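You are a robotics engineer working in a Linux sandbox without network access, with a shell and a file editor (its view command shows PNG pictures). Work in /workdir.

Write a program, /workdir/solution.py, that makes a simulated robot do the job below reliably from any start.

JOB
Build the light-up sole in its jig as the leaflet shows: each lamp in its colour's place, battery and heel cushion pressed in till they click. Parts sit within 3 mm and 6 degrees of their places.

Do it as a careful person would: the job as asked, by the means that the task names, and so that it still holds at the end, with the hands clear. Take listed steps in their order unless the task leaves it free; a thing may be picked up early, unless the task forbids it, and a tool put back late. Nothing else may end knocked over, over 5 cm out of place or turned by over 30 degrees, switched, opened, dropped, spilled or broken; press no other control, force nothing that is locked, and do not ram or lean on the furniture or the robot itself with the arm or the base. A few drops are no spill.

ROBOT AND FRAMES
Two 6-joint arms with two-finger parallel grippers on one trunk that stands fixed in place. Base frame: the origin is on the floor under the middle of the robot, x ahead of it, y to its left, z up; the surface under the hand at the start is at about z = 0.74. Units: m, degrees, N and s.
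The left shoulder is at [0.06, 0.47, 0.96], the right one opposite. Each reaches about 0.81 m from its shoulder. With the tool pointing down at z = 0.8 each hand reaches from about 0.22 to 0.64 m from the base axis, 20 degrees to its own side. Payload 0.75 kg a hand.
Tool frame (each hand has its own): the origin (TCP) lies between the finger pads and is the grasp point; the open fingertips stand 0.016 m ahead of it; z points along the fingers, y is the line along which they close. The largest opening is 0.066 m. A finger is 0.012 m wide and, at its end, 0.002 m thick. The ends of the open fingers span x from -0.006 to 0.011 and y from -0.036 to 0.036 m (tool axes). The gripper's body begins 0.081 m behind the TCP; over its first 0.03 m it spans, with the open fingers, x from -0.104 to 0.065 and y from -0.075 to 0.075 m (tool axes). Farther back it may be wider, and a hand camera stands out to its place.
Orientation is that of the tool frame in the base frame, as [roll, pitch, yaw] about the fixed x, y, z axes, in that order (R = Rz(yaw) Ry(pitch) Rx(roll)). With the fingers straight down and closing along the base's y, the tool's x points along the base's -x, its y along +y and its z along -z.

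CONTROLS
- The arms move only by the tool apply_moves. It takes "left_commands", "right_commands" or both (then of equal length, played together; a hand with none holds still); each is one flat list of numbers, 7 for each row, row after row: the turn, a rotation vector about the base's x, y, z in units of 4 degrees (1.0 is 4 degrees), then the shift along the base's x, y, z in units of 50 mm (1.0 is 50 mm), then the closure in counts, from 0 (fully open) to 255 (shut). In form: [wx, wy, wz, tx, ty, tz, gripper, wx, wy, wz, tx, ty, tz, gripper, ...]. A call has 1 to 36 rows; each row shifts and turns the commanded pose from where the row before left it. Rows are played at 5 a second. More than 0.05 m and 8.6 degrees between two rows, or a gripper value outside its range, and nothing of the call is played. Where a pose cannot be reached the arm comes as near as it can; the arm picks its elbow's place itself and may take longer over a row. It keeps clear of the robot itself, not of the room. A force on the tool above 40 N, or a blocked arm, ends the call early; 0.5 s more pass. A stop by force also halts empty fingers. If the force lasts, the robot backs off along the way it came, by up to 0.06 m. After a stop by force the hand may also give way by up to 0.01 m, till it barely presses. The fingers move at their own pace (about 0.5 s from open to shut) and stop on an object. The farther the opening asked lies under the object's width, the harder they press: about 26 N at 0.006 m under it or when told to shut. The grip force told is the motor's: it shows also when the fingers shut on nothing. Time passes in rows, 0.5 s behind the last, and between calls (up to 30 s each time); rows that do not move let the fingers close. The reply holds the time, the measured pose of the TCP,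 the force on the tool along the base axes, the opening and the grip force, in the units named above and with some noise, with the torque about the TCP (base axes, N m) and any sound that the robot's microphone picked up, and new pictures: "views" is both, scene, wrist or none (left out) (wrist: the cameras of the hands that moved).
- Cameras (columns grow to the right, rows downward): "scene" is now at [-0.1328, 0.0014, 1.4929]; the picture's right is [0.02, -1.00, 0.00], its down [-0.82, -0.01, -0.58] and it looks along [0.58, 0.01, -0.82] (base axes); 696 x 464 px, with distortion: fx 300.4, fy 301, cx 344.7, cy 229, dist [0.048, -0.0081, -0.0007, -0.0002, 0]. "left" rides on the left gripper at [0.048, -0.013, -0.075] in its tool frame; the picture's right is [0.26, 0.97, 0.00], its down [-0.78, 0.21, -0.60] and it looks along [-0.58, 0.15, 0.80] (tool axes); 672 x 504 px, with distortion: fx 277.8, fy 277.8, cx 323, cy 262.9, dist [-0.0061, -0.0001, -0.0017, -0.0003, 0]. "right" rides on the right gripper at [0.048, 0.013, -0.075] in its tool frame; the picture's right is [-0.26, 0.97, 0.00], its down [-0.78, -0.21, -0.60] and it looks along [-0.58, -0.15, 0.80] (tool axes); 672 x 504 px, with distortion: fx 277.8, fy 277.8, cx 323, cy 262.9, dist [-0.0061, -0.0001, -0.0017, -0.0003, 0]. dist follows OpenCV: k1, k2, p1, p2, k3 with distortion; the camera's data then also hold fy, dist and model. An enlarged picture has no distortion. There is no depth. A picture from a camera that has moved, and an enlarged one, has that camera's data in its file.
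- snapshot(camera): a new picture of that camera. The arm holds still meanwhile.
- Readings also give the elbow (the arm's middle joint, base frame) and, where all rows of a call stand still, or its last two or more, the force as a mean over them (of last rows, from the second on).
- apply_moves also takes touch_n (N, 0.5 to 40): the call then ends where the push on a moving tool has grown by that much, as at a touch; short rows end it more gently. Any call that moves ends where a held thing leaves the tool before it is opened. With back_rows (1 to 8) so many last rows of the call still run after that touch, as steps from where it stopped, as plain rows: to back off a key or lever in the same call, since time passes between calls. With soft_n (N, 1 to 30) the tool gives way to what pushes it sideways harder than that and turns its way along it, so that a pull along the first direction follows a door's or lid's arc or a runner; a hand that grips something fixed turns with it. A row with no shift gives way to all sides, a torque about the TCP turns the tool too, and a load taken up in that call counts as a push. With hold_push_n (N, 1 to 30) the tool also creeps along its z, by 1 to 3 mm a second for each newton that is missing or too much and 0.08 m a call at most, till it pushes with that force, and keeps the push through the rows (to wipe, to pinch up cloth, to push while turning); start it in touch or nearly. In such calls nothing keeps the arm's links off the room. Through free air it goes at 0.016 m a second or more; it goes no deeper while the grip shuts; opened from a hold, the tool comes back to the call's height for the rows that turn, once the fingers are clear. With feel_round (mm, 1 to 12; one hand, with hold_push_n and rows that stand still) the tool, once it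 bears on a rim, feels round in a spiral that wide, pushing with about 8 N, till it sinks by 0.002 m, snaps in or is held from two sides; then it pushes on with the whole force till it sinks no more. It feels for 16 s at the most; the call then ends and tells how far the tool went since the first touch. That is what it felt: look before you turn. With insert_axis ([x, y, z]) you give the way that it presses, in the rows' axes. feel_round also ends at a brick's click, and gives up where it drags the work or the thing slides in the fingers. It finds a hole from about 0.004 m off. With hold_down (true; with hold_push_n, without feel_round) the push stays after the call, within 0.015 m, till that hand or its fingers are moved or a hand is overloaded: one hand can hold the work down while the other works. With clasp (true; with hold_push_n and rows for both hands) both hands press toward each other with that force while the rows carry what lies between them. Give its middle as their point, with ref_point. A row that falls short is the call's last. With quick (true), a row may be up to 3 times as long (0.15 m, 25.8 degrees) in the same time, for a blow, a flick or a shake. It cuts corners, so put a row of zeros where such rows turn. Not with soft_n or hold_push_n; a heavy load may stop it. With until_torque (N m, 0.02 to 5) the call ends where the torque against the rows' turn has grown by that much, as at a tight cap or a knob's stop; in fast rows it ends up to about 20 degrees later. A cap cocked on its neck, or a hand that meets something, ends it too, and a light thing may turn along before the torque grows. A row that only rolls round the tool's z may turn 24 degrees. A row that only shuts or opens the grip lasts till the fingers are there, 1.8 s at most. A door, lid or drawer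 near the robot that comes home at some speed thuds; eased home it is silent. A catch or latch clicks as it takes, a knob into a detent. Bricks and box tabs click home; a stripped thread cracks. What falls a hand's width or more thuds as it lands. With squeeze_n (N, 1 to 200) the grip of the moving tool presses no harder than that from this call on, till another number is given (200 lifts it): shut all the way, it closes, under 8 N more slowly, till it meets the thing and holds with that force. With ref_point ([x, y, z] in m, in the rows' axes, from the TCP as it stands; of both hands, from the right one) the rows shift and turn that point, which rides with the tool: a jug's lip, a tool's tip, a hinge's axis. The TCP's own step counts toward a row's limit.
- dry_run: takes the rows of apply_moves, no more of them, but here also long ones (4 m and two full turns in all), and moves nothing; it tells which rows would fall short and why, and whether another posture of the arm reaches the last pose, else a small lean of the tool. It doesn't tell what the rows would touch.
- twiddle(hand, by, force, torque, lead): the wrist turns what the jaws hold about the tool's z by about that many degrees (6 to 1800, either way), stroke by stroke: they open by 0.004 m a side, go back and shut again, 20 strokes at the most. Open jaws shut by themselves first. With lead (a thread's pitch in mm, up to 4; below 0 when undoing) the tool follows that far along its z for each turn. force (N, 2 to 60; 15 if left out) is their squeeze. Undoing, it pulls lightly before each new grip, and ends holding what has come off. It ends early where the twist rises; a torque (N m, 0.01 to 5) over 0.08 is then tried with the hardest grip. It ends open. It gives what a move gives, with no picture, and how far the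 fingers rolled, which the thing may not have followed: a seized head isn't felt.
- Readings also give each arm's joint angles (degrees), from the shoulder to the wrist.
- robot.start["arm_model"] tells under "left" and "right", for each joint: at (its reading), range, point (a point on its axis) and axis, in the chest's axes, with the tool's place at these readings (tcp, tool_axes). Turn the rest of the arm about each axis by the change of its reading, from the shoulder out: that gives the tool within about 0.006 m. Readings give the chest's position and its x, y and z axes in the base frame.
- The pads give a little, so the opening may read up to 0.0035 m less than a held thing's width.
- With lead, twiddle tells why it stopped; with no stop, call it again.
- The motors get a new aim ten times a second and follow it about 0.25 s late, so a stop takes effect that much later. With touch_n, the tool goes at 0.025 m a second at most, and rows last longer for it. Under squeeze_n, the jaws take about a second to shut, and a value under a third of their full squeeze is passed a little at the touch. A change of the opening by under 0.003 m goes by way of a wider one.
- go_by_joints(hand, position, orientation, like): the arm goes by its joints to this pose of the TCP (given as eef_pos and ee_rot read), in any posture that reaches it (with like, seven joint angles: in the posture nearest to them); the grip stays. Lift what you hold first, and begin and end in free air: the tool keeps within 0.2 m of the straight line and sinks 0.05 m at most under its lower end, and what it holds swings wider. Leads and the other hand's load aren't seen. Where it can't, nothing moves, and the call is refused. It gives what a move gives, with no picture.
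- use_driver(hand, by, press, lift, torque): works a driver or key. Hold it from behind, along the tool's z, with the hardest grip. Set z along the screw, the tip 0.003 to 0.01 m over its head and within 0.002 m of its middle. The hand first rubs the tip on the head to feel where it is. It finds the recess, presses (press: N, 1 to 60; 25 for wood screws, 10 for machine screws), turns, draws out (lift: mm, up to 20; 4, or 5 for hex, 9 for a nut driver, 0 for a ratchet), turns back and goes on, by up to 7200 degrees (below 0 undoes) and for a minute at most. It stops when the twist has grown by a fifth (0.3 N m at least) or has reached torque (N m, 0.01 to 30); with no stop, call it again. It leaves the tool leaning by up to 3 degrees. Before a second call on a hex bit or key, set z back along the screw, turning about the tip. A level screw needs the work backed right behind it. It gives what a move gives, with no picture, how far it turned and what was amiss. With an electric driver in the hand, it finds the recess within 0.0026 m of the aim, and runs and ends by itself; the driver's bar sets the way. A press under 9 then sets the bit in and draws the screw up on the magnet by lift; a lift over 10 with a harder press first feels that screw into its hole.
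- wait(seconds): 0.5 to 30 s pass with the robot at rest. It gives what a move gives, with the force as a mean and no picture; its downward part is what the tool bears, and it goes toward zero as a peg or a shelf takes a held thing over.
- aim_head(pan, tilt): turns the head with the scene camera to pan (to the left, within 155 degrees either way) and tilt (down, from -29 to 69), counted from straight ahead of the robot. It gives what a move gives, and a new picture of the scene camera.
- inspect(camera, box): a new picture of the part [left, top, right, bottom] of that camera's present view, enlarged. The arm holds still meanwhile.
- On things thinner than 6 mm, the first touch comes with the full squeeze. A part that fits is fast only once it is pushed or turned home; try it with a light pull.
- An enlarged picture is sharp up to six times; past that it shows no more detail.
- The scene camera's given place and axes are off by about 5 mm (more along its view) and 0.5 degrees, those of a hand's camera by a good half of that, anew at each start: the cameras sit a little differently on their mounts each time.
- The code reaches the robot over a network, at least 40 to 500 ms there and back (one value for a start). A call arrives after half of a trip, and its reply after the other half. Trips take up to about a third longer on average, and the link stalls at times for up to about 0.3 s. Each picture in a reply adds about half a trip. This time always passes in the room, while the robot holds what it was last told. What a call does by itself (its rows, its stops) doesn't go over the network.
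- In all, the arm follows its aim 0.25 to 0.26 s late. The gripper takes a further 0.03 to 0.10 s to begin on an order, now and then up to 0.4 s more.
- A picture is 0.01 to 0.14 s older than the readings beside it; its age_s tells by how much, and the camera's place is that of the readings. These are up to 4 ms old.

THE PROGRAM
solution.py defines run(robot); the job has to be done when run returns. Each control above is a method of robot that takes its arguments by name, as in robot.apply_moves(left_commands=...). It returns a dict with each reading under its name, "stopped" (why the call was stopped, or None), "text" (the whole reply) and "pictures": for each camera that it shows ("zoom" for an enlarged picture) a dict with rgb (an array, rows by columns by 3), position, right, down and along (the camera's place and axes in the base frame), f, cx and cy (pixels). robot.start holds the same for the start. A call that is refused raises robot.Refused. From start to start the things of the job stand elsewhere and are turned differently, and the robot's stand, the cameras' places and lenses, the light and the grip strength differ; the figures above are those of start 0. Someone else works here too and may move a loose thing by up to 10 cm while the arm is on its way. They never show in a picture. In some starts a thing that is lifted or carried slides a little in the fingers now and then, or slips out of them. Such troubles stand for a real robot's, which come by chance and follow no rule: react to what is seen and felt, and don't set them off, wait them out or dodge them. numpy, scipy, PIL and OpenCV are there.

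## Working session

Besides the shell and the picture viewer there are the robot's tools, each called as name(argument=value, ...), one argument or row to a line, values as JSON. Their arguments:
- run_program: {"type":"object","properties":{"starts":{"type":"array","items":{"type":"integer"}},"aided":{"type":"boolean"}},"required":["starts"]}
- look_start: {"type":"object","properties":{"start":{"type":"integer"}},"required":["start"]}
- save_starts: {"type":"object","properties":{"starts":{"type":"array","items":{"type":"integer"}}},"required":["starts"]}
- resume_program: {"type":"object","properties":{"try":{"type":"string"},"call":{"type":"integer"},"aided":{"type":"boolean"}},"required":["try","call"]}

Start 0 reads:
t: 0.0
left_eef_pos: [0.35, 0.0543, 0.9581]
left_ee_rot: [179.3, -0.4, 179.9]
left_force: [-0.6, 0.2, 0.9]
left_torque: [0.0, 0.03, 0.0]
left_opening: 0.0662
left_grasp_force: 0.1
left_joint angles: [55.1, 32.3, 0.0, 62.4, 0.0, 86.2, 55.0]
left_elbow: [0.1799, 0.2962, 1.1808]
right_eef_pos: [0.3417, -0.2414, 1.0413]
right_ee_rot: [-179.6, -0.3, 179.9]
right_force: [-0.1, -0.2, 0.8]
right_torque: [0.01, -0.04, 0.03]
right_opening: 0.0659
right_grasp_force: 0.0
right_joint angles: [39.1, 1.1, 0.0, 92.3, 0.0, 87.1, 39.1]
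right_elbow: [0.1098, -0.4298, 1.2597]
chest position: [0.0001, -0.0001, 0.96]
chest axes: [[1.0, -0.0002, 0.0], [0.0002, 1.0, 0.0], [0.0, 0.0, 1.0]]
head pan, tilt: [1.0, 54.9]
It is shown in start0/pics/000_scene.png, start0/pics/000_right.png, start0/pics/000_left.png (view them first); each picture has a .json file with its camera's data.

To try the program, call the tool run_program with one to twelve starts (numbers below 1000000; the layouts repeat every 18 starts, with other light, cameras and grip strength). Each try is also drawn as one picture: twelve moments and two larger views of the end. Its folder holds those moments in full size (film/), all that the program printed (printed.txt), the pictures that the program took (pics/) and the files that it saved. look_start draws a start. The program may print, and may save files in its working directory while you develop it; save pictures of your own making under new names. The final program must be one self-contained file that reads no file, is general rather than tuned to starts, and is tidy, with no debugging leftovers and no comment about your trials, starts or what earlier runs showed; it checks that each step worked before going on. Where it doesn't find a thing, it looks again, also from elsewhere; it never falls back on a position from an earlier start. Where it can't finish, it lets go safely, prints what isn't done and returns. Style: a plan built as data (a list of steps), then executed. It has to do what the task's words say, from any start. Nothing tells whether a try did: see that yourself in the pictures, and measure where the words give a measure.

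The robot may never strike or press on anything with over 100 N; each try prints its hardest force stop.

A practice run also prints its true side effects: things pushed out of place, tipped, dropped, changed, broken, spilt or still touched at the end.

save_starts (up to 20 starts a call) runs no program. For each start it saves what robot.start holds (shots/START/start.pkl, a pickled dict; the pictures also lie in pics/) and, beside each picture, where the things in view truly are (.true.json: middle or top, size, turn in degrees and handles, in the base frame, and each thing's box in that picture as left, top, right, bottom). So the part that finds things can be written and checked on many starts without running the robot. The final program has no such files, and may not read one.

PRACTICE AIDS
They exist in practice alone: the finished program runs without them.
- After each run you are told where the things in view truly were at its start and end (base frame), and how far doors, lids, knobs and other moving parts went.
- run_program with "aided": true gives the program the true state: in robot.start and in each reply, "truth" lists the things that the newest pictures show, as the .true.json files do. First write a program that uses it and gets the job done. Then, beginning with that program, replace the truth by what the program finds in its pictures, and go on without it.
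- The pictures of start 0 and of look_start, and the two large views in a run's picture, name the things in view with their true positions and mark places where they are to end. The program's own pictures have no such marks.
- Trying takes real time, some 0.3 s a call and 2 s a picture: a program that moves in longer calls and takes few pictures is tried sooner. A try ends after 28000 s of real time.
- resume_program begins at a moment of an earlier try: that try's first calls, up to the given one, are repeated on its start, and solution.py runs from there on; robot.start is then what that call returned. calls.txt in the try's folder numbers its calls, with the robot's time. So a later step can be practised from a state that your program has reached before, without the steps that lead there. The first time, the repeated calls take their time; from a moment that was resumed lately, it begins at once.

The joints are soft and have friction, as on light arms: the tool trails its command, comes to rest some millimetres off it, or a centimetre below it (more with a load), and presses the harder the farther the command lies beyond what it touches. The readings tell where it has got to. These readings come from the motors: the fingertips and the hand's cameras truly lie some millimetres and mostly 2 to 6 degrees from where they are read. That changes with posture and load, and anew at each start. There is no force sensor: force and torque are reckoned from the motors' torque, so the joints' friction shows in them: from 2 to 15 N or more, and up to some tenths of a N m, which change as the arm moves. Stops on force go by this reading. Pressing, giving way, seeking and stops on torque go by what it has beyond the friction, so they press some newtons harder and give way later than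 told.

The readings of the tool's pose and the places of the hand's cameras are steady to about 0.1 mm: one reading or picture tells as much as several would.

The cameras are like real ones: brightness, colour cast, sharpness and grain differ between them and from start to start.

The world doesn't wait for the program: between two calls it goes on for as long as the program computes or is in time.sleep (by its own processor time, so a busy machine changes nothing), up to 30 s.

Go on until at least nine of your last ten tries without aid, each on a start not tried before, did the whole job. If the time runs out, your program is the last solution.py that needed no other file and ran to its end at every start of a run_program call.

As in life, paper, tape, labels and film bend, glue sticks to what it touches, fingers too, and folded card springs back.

```bash
cd /workdir; ls -laR . | head -50; for f in start0/pics/*.json; do echo $f; cat $f; echo; done; nproc; free -g; python3 -c "import sys, cv2, scipy, numpy; print(sys.version, cv2.__version__, scipy.__version__, numpy.__version__)"
```

```text
.:
total 16
drwxr-xr-x  4 agent agent 4096 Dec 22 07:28 .
drwxr-xr-x 22 root  root  4096 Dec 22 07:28 ..
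drwxr-xr-x  2 agent agent 4096 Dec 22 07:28 pics
drwxr-xr-x  3 agent agent 4096 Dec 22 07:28 start0

./pics:
total 8
drwxr-xr-x 2 agent agent 4096 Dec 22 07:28 .
drwxr-xr-x 4 agent agent 4096 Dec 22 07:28 ..

./start0:
total 12
drwxr-xr-x 3 agent agent 4096 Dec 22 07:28 .
drwxr-xr-x 4 agent agent 4096 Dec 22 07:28 ..
drwxr-xr-x 2 agent agent 4096 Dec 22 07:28 pics

./start0/pics:
total 1160
drwxr-xr-x 2 agent agent   4096 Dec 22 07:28 .
drwxr-xr-x 3 agent agent   4096 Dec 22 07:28 ..
-rw-r--r-- 1 agent agent    278 Jan  1  1970 000_left.json
-rw-r--r-- 1 agent agent 391662 Jan  1  1970 000_left.png
-rw-r--r-- 1 agent agent    279 Jan  1  1970 000_right.json
-rw-r--r-- 1 agent agent 381777 Jan  1  1970 000_right.png
-rw-r--r-- 1 agent agent    278 Jan  1  1970 000_scene.json
-rw-r--r-- 1 agent agent 389019 Jan  1  1970 000_scene.png
start0/pics/000_left.json
{"position": [0.3021, 0.0404, 1.0335], "right": [-0.2551, 0.9668, 0.0146], "down": [0.7803, 0.1969, 0.5937], "along": [0.571, 0.1628, -0.8046], "f": 277.8, "cx": 323.0, "cy": 262.9, "fy": 277.8, "dist": [-0.0061, -0.0001, -0.0017, -0.0003, 0], "model": "radial", "age_s": 0.095}
start0/pics/000_right.json
{"position": [0.293, -0.2291, 1.1164], "right": [0.2574, 0.9663, -0.0063], "down": [0.779, -0.2037, 0.593], "along": [0.5717, -0.1575, -0.8051], "f": 277.8, "cx": 323.0, "cy": 262.9, "fy": 277.8, "dist": [-0.0061, -0.0001, -0.0017, -0.0003, 0], "model": "radial", "age_s": 0.074}
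start0/pics/000_scene.json
{"position": [-0.1328, 0.0014, 1.4929], "right": [0.0181, -0.9998, 0.0], "down": [-0.8178, -0.0148, -0.5753], "along": [0.5752, 0.0104, -0.8179], "f": 300.4, "cx": 344.7, "cy": 229.0, "fy": 301.0, "dist": [0.048, -0.0081, -0.0007, -0.0002, 0], "model": "radial", "age_s": 0.088}
2
               total        used        free      shared  buff/cache   available
Mem:               3           0           3           0           0           3
Swap:              0           0           0
3.13.15 (main, Aug  5 2026, 12:25:43) [GCC 15.3.0] 4.12.0 1.16.1 2.3.5
```

View /workdir/start0/pics/000_scene.png

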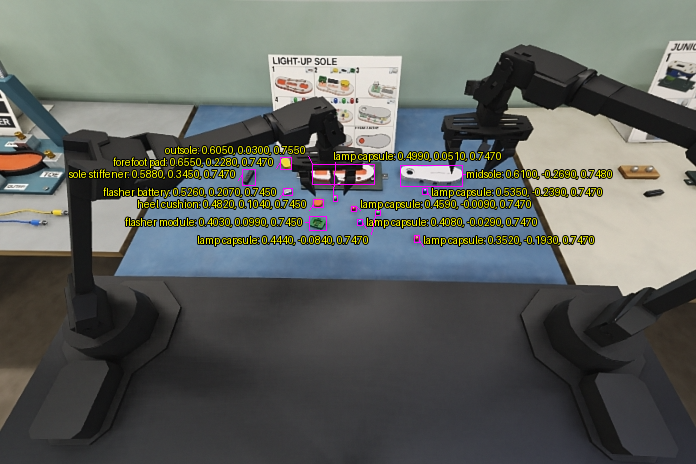

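View /workdir/start0/pics/000_right.png

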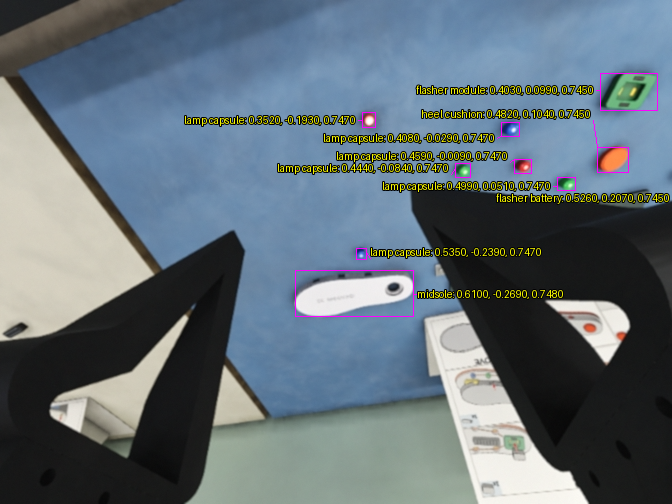

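View /workdir/start0/pics/000_left.png

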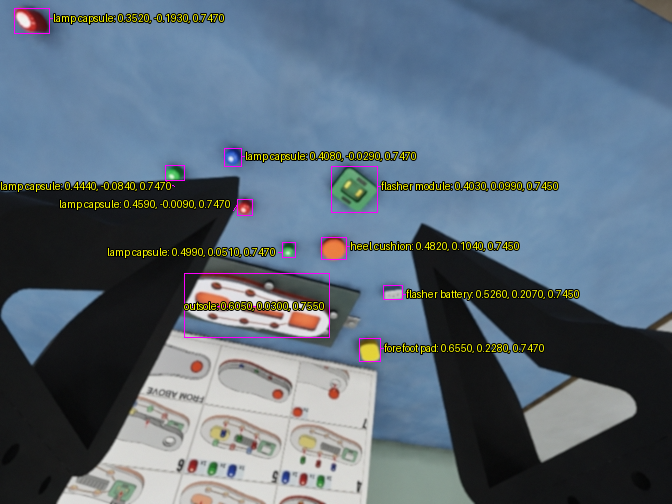

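save_starts(
  starts=[0,1,2,3,4,5,6,7,8,9,10,11,12,13,14,15,16,17],
)

```text
shots/0: start.pkl, pics/000_scene.true.json, pics/000_right.true.json, pics/000_left.true.json
shots/1: start.pkl, pics/000_scene.true.json, pics/000_right.true.json, pics/000_left.true.json
shots/2: start.pkl, pics/000_scene.true.json, pics/000_right.true.json, pics/000_left.true.json
shots/3: start.pkl, pics/000_scene.true.json, pics/000_right.true.json, pics/000_left.true.json
shots/4: start.pkl, pics/000_scene.true.json, pics/000_right.true.json, pics/000_left.true.json
shots/5: start.pkl, pics/000_scene.true.json, pics/000_right.true.json, pics/000_left.true.json
shots/6: start.pkl, pics/000_scene.true.json, pics/000_right.true.json, pics/000_left.true.json
shots/7: start.pkl, pics/000_scene.true.json, pics/000_right.true.json, pics/000_left.true.json
shots/8: start.pkl, pics/000_scene.true.json, pics/000_right.true.json, pics/000_left.true.json
shots/9: start.pkl, pics/000_scene.true.json, pics/000_right.true.json, pics/000_left.true.json
shots/10: start.pkl, pics/000_scene.true.json, pics/000_right.true.json, pics/000_left.true.json
shots/11: start.pkl, pics/000_scene.true.json, pics/000_right.true.json, pics/000_left.true.json
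shots/12: start.pkl, pics/000_scene.true.json, pics/000_right.true.json, pics/000_left.true.json
shots/13: start.pkl, pics/000_scene.true.json, pics/000_right.true.json, pics/000_left.true.json
shots/14: start.pkl, pics/000_scene.true.json, pics/000_right.true.json, pics/000_left.true.json
shots/15: start.pkl, pics/000_scene.true.json, pics/000_right.true.json, pics/000_left.true.json
shots/16: start.pkl, pics/000_scene.true.json, pics/000_right.true.json, pics/000_left.true.json
shots/17: start.pkl, pics/000_scene.true.json, pics/000_right.true.json, pics/000_left.true.json
```

look_start(
  start=1,
)

```text
t: 0.0
left_eef_pos: [0.3482, 0.062, 0.9947]
left_ee_rot: [179.3, -0.5, 179.9]
left_force: [0.4, 0.4, -1.5]
left_torque: [0.02, 0.04, 0.0]
left_opening: 0.0659
left_grasp_force: 0.2
left_joint angles: [54.7, 30.3, 0.0, 58.7, 0.0, 91.9, 54.6]
left_elbow: [0.1756, 0.3061, 1.1865]
right_eef_pos: [0.307, -0.1766, 1.0848]
right_ee_rot: [-179.4, -0.4, -179.9]
right_force: [-0.2, -0.1, -1.6]
right_torque: [0.01, -0.02, 0.03]
right_opening: 0.0662
right_grasp_force: 0.0
right_joint angles: [49.9, 5.5, 0.0, 78.5, 0.0, 96.8, 49.8]
right_elbow: [0.1171, -0.4022, 1.2513]
chest position: [-0.0, 0.0, 0.9601]
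chest axes: [[1.0, -0.0002, 0.0], [0.0002, 1.0, 0.0], [0.0, 0.0, 1.0]]
head pan, tilt: [-6.3, 42.9]
pictures: runs/002_start1/pics/000_scene.png, runs/002_start1/pics/000_right.png, runs/002_start1/pics/000_left.png
```

```bash
cd /workdir; ls; ls shots/0 shots/0/pics runs runs/*; cat shots/0/pics/000_scene.true.json; python3 -c "
import pickle
d=pickle.load(open('shots/0/start.pkl','rb'))
for k,v in d.items():
    if k=='pictures':
        for c,p in v.items(): print(c,{a:(b if a!='rgb' else b.shape) for a,b in p.items()})
    else: print(k,':',v)
"
```

```text
pics
runs
shots
start0
runs:
002_start1

runs/002_start1:
pics

shots/0:
pics
start.pkl

shots/0/pics:
000_left.json
000_left.png
000_left.true.json
000_right.json
000_right.png
000_right.true.json
000_scene.json
000_scene.png
000_scene.true.json
{"time_s": 0.0, "things": [{"name": "flasher module", "centre": [0.403, 0.099, 0.745], "size": [0.042, 0.034, 0.01], "yaw": 72.0, "tilt": 0, "foot_top_z": [0.74, 0.75], "box": [309, 216, 326, 230]}, {"name": "sole stiffener", "centre": [0.588, 0.345, 0.747], "size": [0.058, 0.015, 0.014], "yaw": 167.0, "tilt": 0, "foot_top_z": [0.74, 0.754], "box": [242, 169, 255, 185]}, {"name": "forefoot pad", "centre": [0.655, 0.228, 0.747], "size": [0.048, 0.03, 0.014], "yaw": -148.0, "tilt": 0, "foot_top_z": [0.74, 0.754], "box": [280, 157, 291, 169]}, {"name": "lamp capsule", "centre": [0.352, -0.193, 0.747], "size": [0.014, 0.014, 0.015], "yaw": 78.0, "tilt": 0, "foot_top_z": [0.74, 0.755], "box": [414, 235, 419, 242]}, {"name": "lamp capsule", "centre": [0.499, 0.051, 0.747], "size": [0.014, 0.014, 0.015], "yaw": 55.0, "tilt": 0, "foot_top_z": [0.74, 0.755], "box": [333, 195, 337, 201]}, {"name": "lamp capsule", "centre": [0.535, -0.239, 0.747], "size": [0.014, 0.014, 0.015], "yaw":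 109.0, "tilt": 0, "foot_top_z": [0.74, 0.755], "box": [422, 188, 427, 194]}, {"name": "lamp capsule", "centre": [0.408, -0.029, 0.747], "size": [0.014, 0.014, 0.015], "yaw": 159.0, "tilt": 0, "foot_top_z": [0.74, 0.755], "box": [357, 219, 362, 225]}, {"name": "lamp capsule", "centre": [0.459, -0.009, 0.747], "size": [0.014, 0.014, 0.015], "yaw": -132.0, "tilt": 0, "foot_top_z": [0.74, 0.755], "box": [351, 206, 356, 211]}, {"name": "lamp capsule", "centre": [0.444, -0.084, 0.747], "size": [0.014, 0.014, 0.015], "yaw": -163.0, "tilt": 0, "foot_top_z": [0.74, 0.755], "box": [375, 210, 380, 215]}, {"name": "midsole", "centre": [0.61, -0.269, 0.748], "size": [0.204, 0.076, 0.017], "yaw": -93.0, "tilt": 0, "foot_top_z": [0.74, 0.757], "box": [400, 165, 462, 186]}, {"name": "flasher battery", "centre": [0.526, 0.207, 0.745], "size": [0.024, 0.016, 0.011], "yaw": -64.0, "tilt": 0, "foot_top_z": [0.74, 0.751], "box": [283, 188, 292, 195]}, {"name": "heel cushion", "centre": [0.482, 0.104, 0.745], "size": [0.03, 0.03, 0.01], "yaw": -2.0, "tilt": 0, "foot_top_z": [0.74, 0.75], "box": [313, 199, 323, 207]}, {"name": "outsole", "centre": [0.605, 0.03, 0.755], "size": [0.214, 0.086, 0.014], "yaw": -90.0, "tilt": 0, "foot_top_z": [0.748, 0.762], "box": [312, 164, 374, 184]}]}stopped : None
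text : t: 0.0
left_eef_pos: [0.35, 0.0543, 0.9581]
left_ee_rot: [179.3, -0.4, 179.9]
left_force: [-0.6, 0.2, 0.9]
left_torque: [0.0, 0.03, 0.0]
left_opening: 0.0662
left_grasp_force: 0.1
left_joint angles: [55.1, 32.3, 0.0, 62.4, 0.0, 86.2, 55.0]
left_elbow: [0.1799, 0.2962, 1.1808]
right_eef_pos: [0.3417, -0.2414, 1.0413]
right_ee_rot: [-179.6, -0.3, 179.9]
right_force: [-0.1, -0.2, 0.8]
right_torque: [0.01, -0.04, 0.03]
right_opening: 0.0659
right_grasp_force: 0.0
right_joint angles: [39.1, 1.1, 0.0, 92.3, 0.0, 87.1, 39.1]
right_elbow: [0.1098, -0.4298, 1.2597]
chest position: [0.0001, -0.0001, 0.96]
chest axes: [[1.0, -0.0002, 0.0], [0.0002, 1.0, 0.0], [0.0, 0.0, 1.0]]
head pan, tilt: [1.0, 54.9]
t : 0.0
left_eef_pos : [0.35, 0.0543, 0.9581]
left_ee_rot : [179.3, -0.4, 179.9]
left_force : [-0.6, 0.2, 0.9]
left_torque : [0.0, 0.03, 0.0]
left_opening : 0.0662
left_grasp_force : 0.1
left_joint angles : [55.1, 32.3, 0.0, 62.4, 0.0, 86.2, 55.0]
left_elbow : [0.1799, 0.2962, 1.1808]
right_eef_pos : [0.3417, -0.2414, 1.0413]
right_ee_rot : [-179.6, -0.3, 179.9]
right_force : [-0.1, -0.2, 0.8]
right_torque : [0.01, -0.04, 0.03]
right_opening : 0.0659
right_grasp_force : 0.0
right_joint angles : [39.1, 1.1, 0.0, 92.3, 0.0, 87.1, 39.1]
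right_elbow : [0.1098, -0.4298, 1.2597]
chest position : [0.0001, -0.0001, 0.96]
chest axes : [[1.0, -0.0002, 0.0], [0.0002, 1.0, 0.0], [0.0, 0.0, 1.0]]
head pan, tilt : [1.0, 54.9]
scene {'position': array([-1.3280e-01,  1.4000e-03,  1.4929e+00]), 'right': array([ 0.0181, -0.9998,  0.    ]), 'down': array([-0.8178, -0.0148, -0.5753]), 'along': array([ 0.5752,  0.0104, -0.8179]), 'f': 300.4, 'cx': 344.7, 'cy': 229.0, 'fy': 301.0, 'dist': array([ 0.048 , -0.0081, -0.0007, -0.0002,  0.    ]), 'model': 'radial', 'age_s': 0.088, 'rgb': (464, 696, 3)}
right {'position': array([ 0.293 , -0.2291,  1.1164]), 'right': array([ 0.2574,  0.9663, -0.0063]), 'down': array([ 0.779 , -0.2037,  0.593 ]), 'along': array([ 0.5717, -0.1575, -0.8051]), 'f': 277.8, 'cx': 323.0, 'cy': 262.9, 'fy': 277.8, 'dist': array([-0.0061, -0.0001, -0.0017, -0.0003,  0.    ]), 'model': 'radial', 'age_s': 0.074, 'rgb': (504, 672, 3)}
left {'position': array([0.3021, 0.0404, 1.0335]), 'right': array([-0.2551,  0.9668,  0.0146]), 'down': array([0.7803, 0.1969, 0.5937]), 'along': array([ 0.571 ,  0.1628, -0.8046]), 'f': 277.8, 'cx': 323.0, 'cy': 262.9, 'fy': 277.8, 'dist': array([-0.0061, -0.0001, -0.0017, -0.0003,  0.    ]), 'model': 'radial', 'age_s': 0.095, 'rgb': (504, 672, 3)}
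arm_model : {'left': {'at': [55.12, 32.26, 0.01, 62.37, -0.01, 86.19, 55.01], 'range': [[-175.0, 175.0], [-104.0, 70.0], [0.0, 0.0], [2.0, 178.0], [-175.0, 175.0], [-105.0, 126.0], [-175.0, 175.0]], 'point': [[0.06, 0.47, -0.048], [0.06, 0.47, 0.0], [0.06, 0.47, 0.0], [0.1804, 0.2973, 0.2219], [0.2944, 0.1338, 0.2058], [0.3514, 0.052, 0.1977], [0.3505, 0.0533, 0.093]], 'axis': [[0.0, 0.0, -1.0], [0.8203, 0.5719, 0.0], [0.0, 0.0, 0.0], [0.8203, 0.5719, 0.0], [-0.57, 0.8177, 0.0806], [0.8203, 0.5719, 0.0002], [0.008, -0.0118, 0.9999]], 'slides': [False, False, False, False, False, False, False], 'tcp': [0.3499, 0.0544, -0.002], 'tool_axes': [[-1.0, 0.0011, 0.0072], [0.0012, 0.9999, 0.0117], [-0.0072, 0.0118, -0.9999]]}, 'right': {'at': [39.08, 1.06, 0.0, 92.35, -0.03, 87.12, 39.13], 'range': [[-175.0, 175.0], [-104.0, 70.0], [0.0, 0.0], [2.0, 178.0], [-175.0, 175.0], [-105.0, 126.0], [-175.0, 175.0]], 'point': [[0.06, -0.47, -0.0481], [0.06, -0.47, 0.0], [0.06, -0.47, 0.0], [0.1105, -0.429, 0.2988], [0.2655, -0.3031, 0.287], [0.343, -0.2402, 0.281], [0.3423, -0.2408, 0.1763]], 'axis': [[0.0, 0.0, 1.0], [-0.6304, 0.7763, 0.0], [0.0, 0.0, 0.0], [-0.6304, 0.7763, 0.0], [0.7749, 0.6293, -0.0595], [-0.6304, 0.7763, -0.0006], [-0.0068, -0.0063, -1.0]], 'slides': [False, False, False, False, False, False, False], 'tcp': [0.3417, -0.2414, 0.0813], 'tool_axes': [[-1.0, 0.0018, 0.006], [0.0017, 1.0, -0.0063], [-0.006, -0.0063, -1.0]]}}
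```

View /workdir/runs/002_start1/pics/000_scene.png

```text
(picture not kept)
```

```bash
cd /workdir; cat > solution.py <<'EOF'
import numpy as np
from PIL import Image
def run(robot):
    s=robot.start
    L=np.array(s['left_eef_pos']);R=np.array(s['right_eef_pos'])
    dl=(np.array([0.30,0.42,1.0])-L);dr=(np.array([0.30,-0.42,1.0])-R)
    n=12
    r=robot.apply_moves(left_commands=([0,0,0]+list(dl/n/0.05)+[0])*n,right_commands=([0,0,0]+list(dr/n/0.05)+[0])*n)
    print(r['text'])
    r=robot.aim_head(pan=0,tilt=42)
    print(r['text'])
    p=r['pictures']['scene']
    def px(X):
        d=np.array(X)-p['position']
        return p['cx']+p['f']*d@p['right']/(d@p['along']),p['cy']+p['f']*d@p['down']/(d@p['along'])
    u,v=px([0.76,0.03,0.87])
    for box in ([u-80,v-60,u+80,v+60],[u-75,v-55,u-5,v+5],[u-35,v-55,u+35,v+5],[u+5,v-55,u+75,v+5],[u-75,v-10,u-5,v+50],[u-35,v-10,u+35,v+50],[u+5,v-10,u+75,v+50]):
        r=robot.inspect(camera='scene',box=[int(b) for b in box])
        print(r['text'],r['pictures']['zoom']['rgb'].shape)
    u,v=px([0.6,0.03,0.75])
    r=robot.inspect(camera='scene',box=[int(b) for b in [u-58,v-38,u+58,v+38]])
    print(r['text'],r['pictures']['zoom']['rgb'].shape, {k:v for k,v in r['pictures']['zoom'].items() if k!='rgb'})
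    print(r.keys())
EOF
```

```text
(no output)
```

run_program(
  starts=[0],
  aided=true,
)

```text
start 0: the program ran to its end; ended at 7 s after 10 calls; force stops 0; side effects: none; picture: runs/003_start0/film.png
truly, at the start (base frame, m): flasher module middle [0.403, 0.099, 0.745], turned 72.0 degrees; sole stiffener middle [0.588, 0.345, 0.747], turned 167.0 degrees; forefoot pad middle [0.655, 0.228, 0.747], turned -148.0 degrees; lamp capsule middle [0.352, -0.193, 0.747], turned 78.0 degrees; lamp capsule middle [0.499, 0.051, 0.747], turned 55.0 degrees; lamp capsule middle [0.535, -0.239, 0.747], turned 109.0 degrees; lamp capsule middle [0.408, -0.029, 0.747], turned 159.0 degrees; lamp capsule middle [0.459, -0.009, 0.747], turned -132.0 degrees; lamp capsule middle [0.444, -0.084, 0.747], turned -163.0 degrees; midsole middle [0.61, -0.269, 0.748], turned -93.0 degrees; flasher battery middle [0.526, 0.207, 0.745], turned -64.0 degrees; heel cushion middle [0.482, 0.104, 0.745], turned -2.0 degrees; outsole middle [0.605, 0.03, 0.755], turned -90.0 degrees
truly, at the end (base frame, m): flasher module middle [0.403, 0.099, 0.745], turned 72.0 degrees; sole stiffener middle [0.588, 0.345, 0.747], turned 167.0 degrees; forefoot pad middle [0.655, 0.228, 0.747], turned -148.0 degrees; lamp capsule middle [0.352, -0.193, 0.747], turned 78.0 degrees; lamp capsule middle [0.499, 0.051, 0.747], turned 55.0 degrees; lamp capsule middle [0.535, -0.239, 0.747], turned 109.0 degrees; lamp capsule middle [0.408, -0.029, 0.747], turned 159.0 degrees; lamp capsule middle [0.459, -0.009, 0.747], turned -132.0 degrees; lamp capsule middle [0.444, -0.084, 0.747], turned -163.0 degrees; midsole middle [0.61, -0.269, 0.748], turned -93.0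 degrees; flasher battery middle [0.526, 0.207, 0.745], turned -64.0 degrees; heel cushion middle [0.482, 0.104, 0.745], turned -2.0 degrees
t: 3.0
left_eef_pos: [0.3029, 0.418, 1.0056]
left_ee_rot: [-179.9, -0.5, 179.9]
left_force: [9.7, -2.6, 1.4]
left_torque: [0.01, -0.28, 0.02]
left_opening: 0.0662
left_grasp_force: 0.1
left_joint angles: [11.9, -19.5, 0.0, 120.6, 0.2, 79.5, 11.7]
left_elbow: [0.0157, 0.4779, 1.263]
right_eef_pos: [0.3007, -0.4188, 1.0008]
right_ee_rot: [-179.7, -0.9, 179.9]
right_force: [10.1, 2.2, 3.1]
right_torque: [-0.13, 0.31, 0.0]
right_opening: 0.0659
right_grasp_force: 0.0
right_joint angles: [12.1, -19.5, 0.0, 121.5, -0.1, 79.0, 12.1]
right_elbow: [0.0188, -0.4782, 1.2631]
left joints allow a turn about the tool's z of: [180.0, -160.0]
right joints allow a turn about the tool's z of: [160.0, -180.0]
chest position: [0.0001, -0.0001, 0.96]
chest axes: [[1.0, 0.0, 0.0], [0.0, 1.0, 0.0], [0.0, 0.0, 1.0]]
head pan, tilt: [1.0, 54.9]
t: 4.3
left_eef_pos: [0.3026, 0.4191, 1.0056]
left_ee_rot: [-179.9, -0.6, -180.0]
left_force: [10.0, -2.7, 1.6]
left_torque: [0.02, -0.31, 0.04]
left_opening: 0.0662
left_grasp_force: 0.0
left_joint angles: [11.7, -19.7, 0.0, 120.6, 0.3, 79.6, 11.6]
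left_elbow: [0.0168, 0.4784, 1.2629]
right_eef_pos: [0.3003, -0.4192, 1.0006]
right_ee_rot: [-179.7, -0.9, 179.9]
right_force: [9.3, 3.2, 2.7]
right_torque: [-0.15, 0.31, -0.01]
right_opening: 0.0659
right_grasp_force: 0.1
right_joint angles: [12.0, -19.6, 0.0, 121.6, -0.1, 79.0, 12.1]
right_elbow: [0.0159, -0.4801, 1.2641]
chest position: [0.0001, -0.0001, 0.96]
chest axes: [[1.0, 0.0, 0.0], [0.0, 1.0, 0.0], [0.0, 0.0, 1.0]]
head pan, tilt: [0.0, 42.1]
3.85 times; it has an f, cx and cy of its own (460, 696, 3)
7.71 times; it has an f, cx and cy of its own (460, 696, 3)
7.72 times; it has an f, cx and cy of its own (460, 696, 3)
7.71 times; it has an f, cx and cy of its own (460, 696, 3)
7.69 times; it has an f, cx and cy of its own (460, 696, 3)
7.69 times; it has an f, cx and cy of its own (460, 696, 3)
7.69 times; it has an f, cx and cy of its own (460, 696, 3)
6.01 times; it has an f, cx and cy of its own (460, 696, 3) {'position': array([-0.1209, -0.    ,  1.5108]), 'right': array([ 5.e-04, -1.e+00,  0.e+00]), 'down': array([-6.709e-01, -3.000e-04, -7.416e-01]), 'along': array([ 7.416e-01,  4.000e-04, -6.709e-01]), 'f': 1806.2, 'cx': 399.8, 'cy': 92.1, 'age_s': 0.096}
dict_keys(['stopped', 'text', '6.01 times; it has an f, cx and cy of its own', 'truth', 'pictures'])
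```

```bash
cd /workdir; ls -R runs/003_start0; cat runs/003_start0/calls.txt
```

```text
runs/003_start0:
calls.txt
film
film.png
pics
printed.txt
solution.py

runs/003_start0/film:
00_0s.png
01_0s.png
02_0s.png
03_4s.png
04_4s.png
05_4s.png
06_4s.png
07_4s.png
08_4s.png
09_7s.png
10_7s.png
11_7s.png

runs/003_start0/pics:
000_left.json
000_left.png
000_right.json
000_right.png
000_scene.json
000_scene.png
002_scene.json
002_scene.png
003_zoom.json
003_zoom.png
004_zoom.json
004_zoom.png
005_zoom.json
005_zoom.png
006_zoom.json
006_zoom.png
007_zoom.json
007_zoom.png
008_zoom.json
008_zoom.png
009_zoom.json
009_zoom.png
010_zoom.json
010_zoom.png
1 3.0 s apply_moves
2 4.3 s aim_head
3 4.6 s inspect
4 4.9 s inspect
5 5.1 s inspect
6 5.4 s inspect
7 5.6 s inspect
8 5.9 s inspect
9 6.2 s inspect
10 6.4 s inspect
```

View /workdir/runs/003_start0/film.png

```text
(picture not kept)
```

View /workdir/runs/003_start0/pics/003_zoom.png

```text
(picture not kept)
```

```bash
cd /workdir; python3 -c "
from PIL import Image
ims=[Image.open(f'runs/003_start0/pics/{i:03d}_zoom.png') for i in (4,6,7,9)]
W=Image.new('RGB',(1392,920))
for i,im in enumerate(ims): W.paste(im,((i%2)*696,(i//2)*460))
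W.save('/tmp/a.png')
"
```

```text
(no output)
```

View /tmp/a.png

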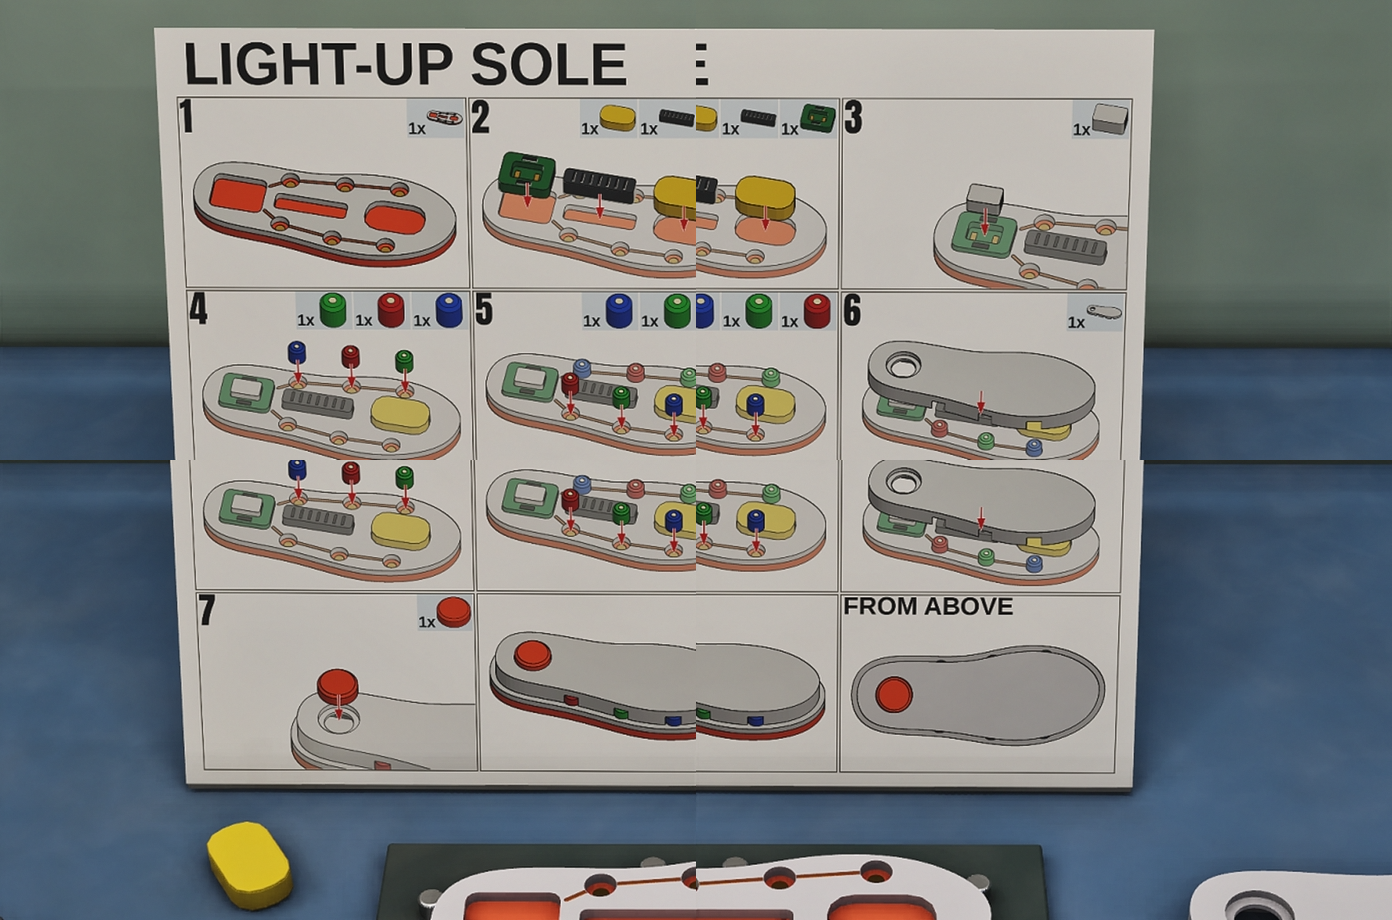

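View /workdir/runs/003_start0/pics/010_zoom.png

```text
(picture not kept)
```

```bash
cd /workdir; python3 -c "
import json,glob,pickle
for s in range(18):
    th={}
    for c in ('scene','left','right'):
        for t in json.load(open(f'shots/{s}/pics/000_{c}.true.json'))['things']:
            th[(t['name'],tuple(t['centre']))]=t
    d=pickle.load(open(f'shots/{s}/start.pkl','rb'))
    print('start',s,d['left_eef_pos'],d['right_eef_pos'],d['chest position'],d['head pan, tilt'], d['pictures']['scene']['f'],d['pictures']['left']['f'])
    print('   ',' | '.join(f\"{k[0].split()[-1][:4]} {k[1][0]:.3f},{k[1][1]:.3f},{k[1][2]:.3f} {t['yaw']:.0f}\"+(f' T{t[\"tilt\"]}' if t['tilt'] else '') for k,t in sorted(th.items()) if k[0]!='lamp capsule'))
    print('    lamps',' '.join(f\"({k[1][0]:.3f},{k[1][1]:.3f})\"+(f' T{t[\"tilt\"]}' if t['tilt'] else '') for k,t in sorted(th.items()) if k[0]=='lamp capsule'), set((k[0],tuple(t['size'])) for k,t in th.items()) if s<1 else '')
"
python3 -c "
from PIL import Image
W=Image.new('RGB',(1500,1200))
for i in range(18):
    im=Image.open(f'/workdir/shots/{i}/pics/000_scene.png').resize((375,250)) if i<16 else None
    if im: W.paste(im,((i%4)*375,(i//4)*250))
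W.crop((0,0,1500,1000)).save('/tmp/a.png')
"
```

```text
start 0 [0.35, 0.0543, 0.9581] [0.3417, -0.2414, 1.0413] [0.0001, -0.0001, 0.96] [1.0, 54.9] 300.4 277.8
    batt 0.526,0.207,0.745 -64 | modu 0.403,0.099,0.745 72 | pad 0.655,0.228,0.747 -148 | cush 0.482,0.104,0.745 -2 | mids 0.610,-0.269,0.748 -93 | outs 0.605,0.030,0.755 -90 | stif 0.588,0.345,0.747 167
    lamps (0.352,-0.193) (0.408,-0.029) (0.444,-0.084) (0.459,-0.009) (0.499,0.051) (0.535,-0.239) {('forefoot pad', (0.048, 0.03, 0.014)), ('flasher battery', (0.024, 0.016, 0.011)), ('lamp capsule', (0.014, 0.014, 0.015)), ('midsole', (0.204, 0.076, 0.017)), ('sole stiffener', (0.058, 0.015, 0.014)), ('flasher module', (0.042, 0.034, 0.01)), ('heel cushion', (0.03, 0.03, 0.01)), ('outsole', (0.214, 0.086, 0.014))}
start 1 [0.3482, 0.062, 0.9947] [0.307, -0.1766, 1.0848] [-0.0, 0.0, 0.9601] [-6.3, 42.9] 290.8 277.8
    batt 0.563,0.382,0.745 -112 | modu 0.522,0.222,0.745 109 | pad 0.492,0.312,0.747 -132 | cush 0.762,0.320,0.745 173 | mids 0.371,-0.213,0.748 112 | outs 0.555,0.030,0.755 -90 | stif 0.641,0.236,0.747 179
    lamps (0.395,0.023) (0.475,-0.055) (0.535,-0.270) (0.576,-0.165) (0.619,-0.251) (0.647,-0.204) 
start 2 [0.2784, 0.0828, 1.0567] [0.3612, -0.2093, 1.0028] [-0.0, 0.0001, 0.96] [16.3, 61.3] 340.6 277.8
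    batt 0.578,0.310,0.745 -65 | modu 0.442,0.056,0.745 88 | pad 0.576,0.441,0.747 -160 | cush 0.438,0.295,0.745 112 | mids 0.571,-0.237,0.748 46 | outs 0.555,0.130,0.755 -90 | stif 0.405,0.419,0.747 -103
    lamps (0.307,0.126) (0.325,-0.077) (0.383,-0.094) (0.424,0.169) (0.458,0.218) (0.459,-0.050) 
start 3 [0.3518, 0.0418, 1.0081] [0.4034, -0.2902, 1.0097] [-0.0001, -0.0, 0.9599] [0.8, 42.4] 299.2 277.8
    batt 0.388,0.339,0.745 -71 | modu 0.421,0.102,0.745 93 | pad 0.474,0.218,0.747 -115 | cush 0.636,0.217,0.745 -136 | mids 0.582,-0.268,0.748 -107 | outs 0.555,0.030,0.755 -90 | stif 0.321,0.323,0.747 24
    lamps (0.337,-0.081) (0.356,-0.269) (0.366,-0.232) (0.447,-0.206) (0.478,-0.171) 
start 4 [0.2682, 0.1115, 1.0728] [0.3721, -0.1917, 1.0152] [-0.0, 0.0, 0.96] [-5.6, 47.0] 365.3 277.8
    batt 0.398,0.262,0.745 -99 | modu 0.599,0.237,0.745 151 | pad 0.707,0.287,0.747 167 | cush 0.473,0.242,0.745 -49 | mids 0.532,-0.341,0.748 -84 | outs 0.555,-0.020,0.755 -90 | stif 0.362,0.019,0.747 -1
    lamps (0.330,-0.024) (0.379,-0.214) (0.390,-0.361) (0.433,-0.002) (0.448,-0.037) (0.454,-0.190) 
start 5 [0.3419, 0.0932, 1.0174] [0.3746, -0.2806, 1.0882] [-0.0001, 0.0, 0.9601] [-6.3, 48.3] 350.2 277.8
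    batt 0.411,0.247,0.745 -122 | modu 0.276,0.178,0.745 36 | pad 0.714,0.310,0.747 -133 | cush 0.418,0.083,0.745 -23 | mids 0.719,-0.402,0.748 175 | outs 0.555,-0.070,0.755 -90 | stif 0.522,0.112,0.747 -163
    lamps (0.432,-0.214) (0.435,-0.106) (0.444,-0.459) (0.446,-0.259) (0.459,0.020) (0.548,-0.256) 
start 6 [0.3212, 0.1504, 1.0575] [0.2856, -0.0519, 1.0829] [0.0, -0.0002, 0.9599] [6.2, 48.7] 354.1 277.8
    batt 0.404,0.342,0.745 -97 | modu 0.682,0.234,0.745 149 | pad 0.361,0.366,0.747 -91 | cush 0.421,0.515,0.745 17 | mids 0.709,-0.225,0.748 54 | outs 0.555,0.130,0.755 -90 | stif 0.397,0.274,0.747 3
    lamps (0.396,0.085) (0.433,-0.078) (0.447,0.055) (0.529,0.307) (0.580,-0.227) (0.666,0.073) 
start 7 [0.273, 0.098, 1.0564] [0.3272, -0.1351, 1.0447] [-0.0001, -0.0, 0.96] [8.4, 47.7] 335.3 277.8
    batt 0.396,0.253,0.745 -109 | modu 0.355,0.316,0.745 -156 | pad 0.530,0.414,0.747 82 | cush 0.526,0.209,0.745 -50 | mids 0.543,-0.382,0.748 -179 | outs 0.555,0.030,0.755 -90 | stif 0.654,0.147,0.747 160
    lamps (0.357,-0.245) (0.401,0.017) (0.403,0.056) (0.453,-0.041) (0.458,0.083) (0.699,-0.207) 
start 8 [0.3773, 0.1806, 0.9974] [0.3298, -0.1281, 0.9882] [0.0, -0.0001, 0.9601] [-8.7, 56.7] 335.7 277.8
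    batt 0.582,0.391,0.745 -85 | modu 0.584,0.233,0.745 -11 | pad 0.439,0.154,0.747 161 | cush 0.420,0.331,0.745 -172 | leaf 0.794,0.134,0.873 -90 | mids 0.702,-0.304,0.748 97 | outs 0.555,0.030,0.755 -90 | stif 0.638,0.247,0.747 89
    lamps (0.329,0.043) (0.401,-0.044) (0.445,0.045) (0.522,-0.187) (0.553,-0.221) (0.635,0.071) 
start 9 [0.2698, 0.1063, 1.0783] [0.3245, -0.1427, 1.0017] [-0.0001, -0.0, 0.9601] [13.0, 53.5] 334.1 277.8
    batt 0.448,0.377,0.745 -133 | modu 0.517,0.337,0.745 -86 | pad 0.623,0.559,0.747 6 | cush 0.395,0.489,0.745 150 | mids 0.649,-0.262,0.748 85 | outs 0.555,0.130,0.755 -90 | stif 0.386,0.316,0.747 -22
    lamps (0.402,-0.148) (0.428,0.190) (0.456,0.080) (0.485,-0.252) (0.585,-0.024) (0.635,0.091) 
start 10 [0.3513, 0.0386, 0.9568] [0.4465, -0.3395, 1.0188] [-0.0001, -0.0, 0.96] [-25.3, 61.7] 259.7 277.8
    batt 0.543,0.113,0.745 -63 | modu 0.457,0.099,0.745 -142 | pad 0.609,0.157,0.747 -41 | cush 0.433,0.193,0.745 91 | mids 0.607,-0.300,0.748 -2 | outs 0.555,-0.070,0.755 -90 | stif 0.386,-0.013,0.747 -112
    lamps (0.428,-0.093) (0.438,-0.157) (0.441,-0.302) (0.459,-0.003) (0.568,-0.415) 
start 11 [0.2754, 0.0915, 1.0597] [0.4836, -0.3544, 0.9942] [0.0, 0.0, 0.9602] [13.5, 48.7] 277.1 277.8
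    batt 0.452,0.183,0.745 -64 | modu 0.547,0.231,0.745 154 | pad 0.657,0.164,0.747 -150 | cush 0.304,0.074,0.745 118 | mids 0.671,-0.322,0.748 113 | outs 0.555,-0.020,0.755 -90 | stif 0.371,-0.056,0.747 -26
    lamps (0.376,-0.103) (0.455,-0.060) (0.486,-0.220) (0.514,-0.266) (0.536,-0.218) (0.664,-0.092) 
start 12 [0.3511, 0.0443, 0.9569] [0.4317, -0.3443, 1.0496] [0.0001, 0.0002, 0.96] [-4.1, 56.2] 310.2 277.8
    batt 0.612,0.275,0.745 -65 | modu 0.392,0.011,0.745 134 | pad 0.535,0.200,0.747 70 | cush 0.375,0.195,0.745 -99 | mids 0.516,-0.308,0.748 119 | outs 0.555,-0.020,0.755 -90 | stif 0.427,-0.104,0.747 -134
    lamps (0.291,-0.140) (0.307,-0.188) (0.354,-0.179) (0.406,-0.175) (0.626,-0.263) (0.646,-0.165) 
start 13 [0.3099, 0.1723, 1.0547] [0.3322, -0.1215, 1.028] [-0.0001, -0.0, 0.96] [0.2, 57.6] 264.9 277.8
    batt 0.530,0.492,0.745 -104 | modu 0.341,0.285,0.745 -97 | pad 0.657,0.348,0.747 22 | cush 0.461,0.163,0.745 -55 | mids 0.574,-0.269,0.748 -143 | outs 0.555,0.130,0.755 -90 | stif 0.490,0.310,0.747 67
    lamps (0.386,0.055) (0.410,0.002) (0.434,0.047) (0.536,-0.081) (0.615,-0.063) (0.700,0.194) 
start 14 [0.27, 0.1048, 1.0675] [0.3779, -0.1796, 0.9958] [0.0001, 0.0, 0.96] [17.8, 42.5] 279.8 277.8
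    batt 0.489,0.320,0.745 -57 | modu 0.559,0.358,0.745 -104 | pad 0.672,0.130,0.747 123 | cush 0.659,0.212,0.745 172 | mids 0.747,-0.295,0.748 -11 | outs 0.555,0.030,0.755 -90 | stif 0.391,0.033,0.747 162
    lamps (0.399,-0.206) (0.426,-0.037) (0.457,-0.257) (0.503,-0.229) (0.574,-0.319) (0.648,-0.072) 
start 15 [0.3065, 0.1775, 1.0684] [0.343, -0.0863, 1.0218] [-0.0, -0.0001, 0.9599] [24.5, 43.6] 282.4 277.8
    batt 0.558,0.529,0.745 -86 | modu 0.439,0.112,0.745 -7 | pad 0.427,0.249,0.747 -153 | cush 0.332,0.411,0.745 39 | mids 0.674,-0.166,0.748 28 | outs 0.555,0.230,0.755 -90 | stif 0.474,0.400,0.747 -40
    lamps (0.329,0.175) (0.348,-0.005) (0.383,0.110) (0.401,-0.032) (0.647,0.100) (0.672,0.199) 
start 16 [0.3926, 0.2457, 1.0488] [0.3312, -0.1254, 1.0388] [-0.0002, 0.0001, 0.9599] [10.1, 45.2] 265.6 277.8
    batt 0.422,0.407,0.745 -97 | modu 0.456,0.129,0.745 -72 | pad 0.678,0.231,0.747 -64 | cush 0.488,0.443,0.745 -92 | mids 0.499,-0.290,0.748 -124 | outs 0.555,0.130,0.755 -90 | stif 0.377,0.099,0.747 145
    lamps (0.349,0.170) (0.427,0.205) (0.434,-0.083) (0.459,0.077) (0.601,-0.156) (0.616,-0.052) 
start 17 [0.3245, 0.1423, 1.0237] [0.2779, -0.0832, 1.0626] [-0.0002, 0.0, 0.96] [1.5, 45.8] 306.4 277.8
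    batt 0.466,0.380,0.745 -65 | modu 0.651,0.117,0.745 161 | pad 0.631,0.549,0.747 36 | cush 0.525,0.372,0.745 23 | mids 0.573,-0.224,0.748 -164 | outs 0.555,0.130,0.755 -90 | stif 0.333,0.322,0.747 -59
    lamps (0.285,-0.041) (0.397,0.189) (0.435,0.050) (0.442,-0.004) (0.583,-0.080) (0.618,-0.054) 
```

View /tmp/a.png

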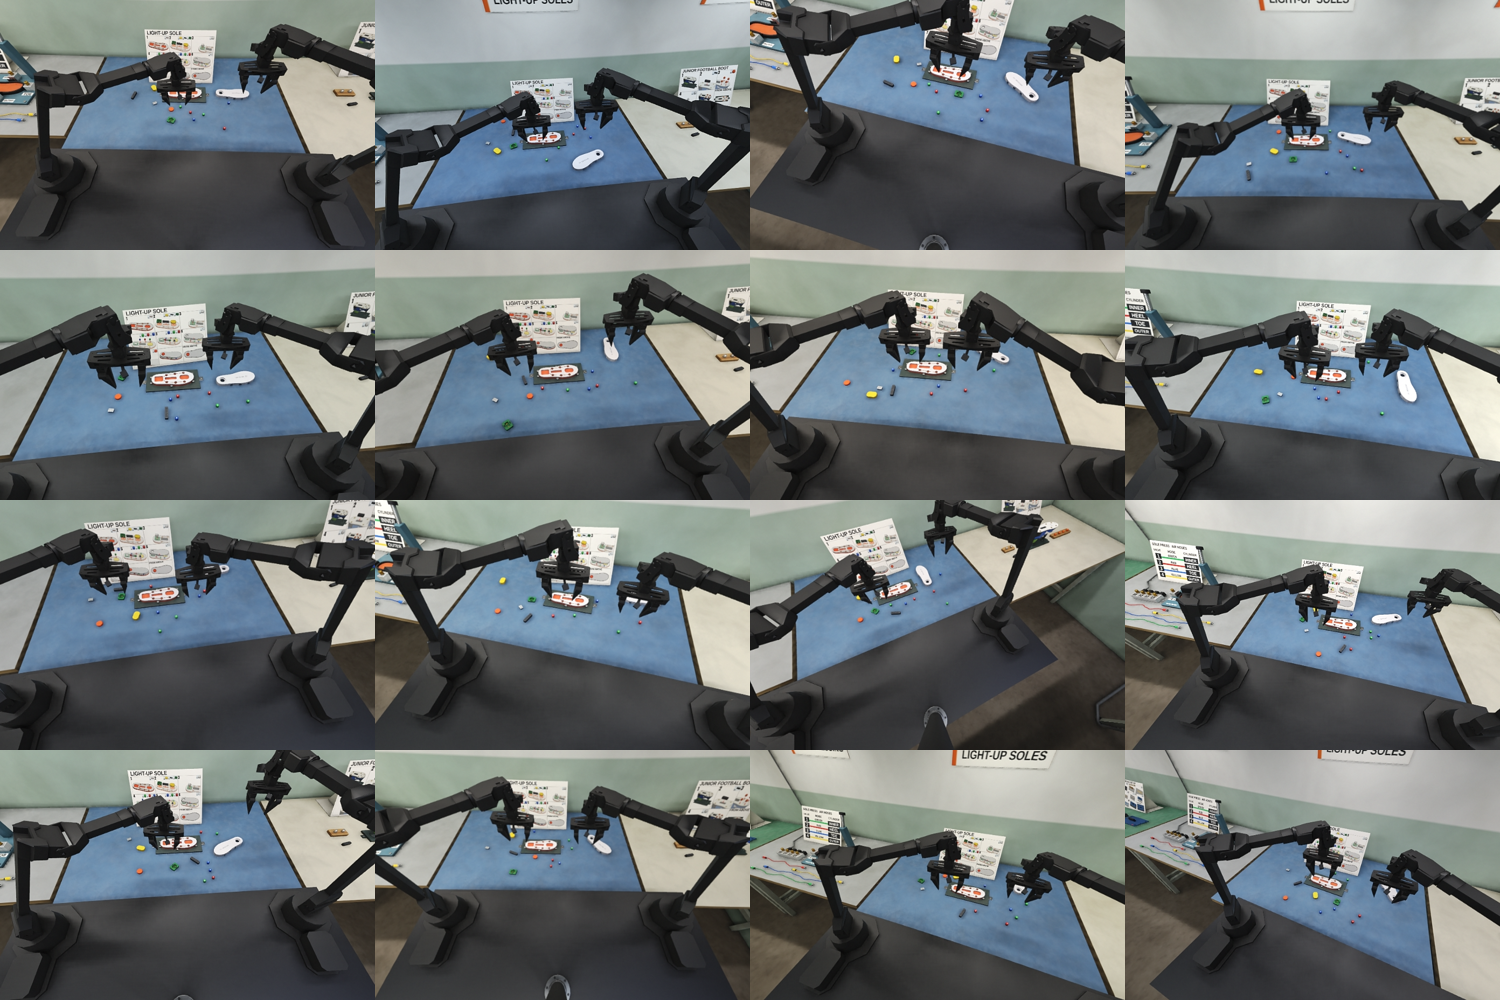

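```bash
cd /workdir; cat > solution.py <<'EOF'
import numpy as np, pickle
def run(robot):
    s=robot.start
    L=np.array(s['left_eef_pos']);R=np.array(s['right_eef_pos'])
    dl=(np.array([0.25,0.55,1.05])-L);dr=(np.array([0.25,-0.55,1.05])-R)
    n=14
    r=robot.apply_moves(left_commands=([0,0,0]+list(dl/n/0.05)+[0])*n,right_commands=([0,0,0]+list(dr/n/0.05)+[0])*n)
    r=robot.aim_head(pan=0,tilt=45)
    out={'scene':r['pictures']['scene'],'truth':r.get('truth'),'tiles':[]}
    p=r['pictures']['scene']
    def px(X):
        d=np.array(X)-p['position']
        return p['cx']+p['f']*d@p['right']/(d@p['along']),p['cy']+p['f']*d@p['down']/(d@p['along'])
    tr=r['truth']; 
    if isinstance(tr,dict): tr=tr['things']
    o=[t for t in tr+list(s['truth']) if t['name']=='outsole'][0]['centre']
    k=p['f']/300
    u,v=px([0.78,o[1],0.86])
    r=robot.inspect(camera='scene',box=[int(b) for b in [u-75*k,v-50*k,u+75*k,v+50*k]]); out['leaf']=r['pictures']['zoom']
    u,v=px(o)
    r=robot.inspect(camera='scene',box=[int(b) for b in [u-58,v-38,u+58,v+38]]); out['jig']=r['pictures']['zoom']
    for y in (0.38,0.05,-0.28):
        u,v=px([0.50,y,0.74])
        r=robot.inspect(camera='scene',box=[int(b) for b in [u-90*k,v-60*k,u+90*k,v+60*k]]); out['tiles'].append(r['pictures']['zoom'])
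    pickle.dump(out,open('survey.pkl','wb'))
EOF
```

```text
(no output)
```

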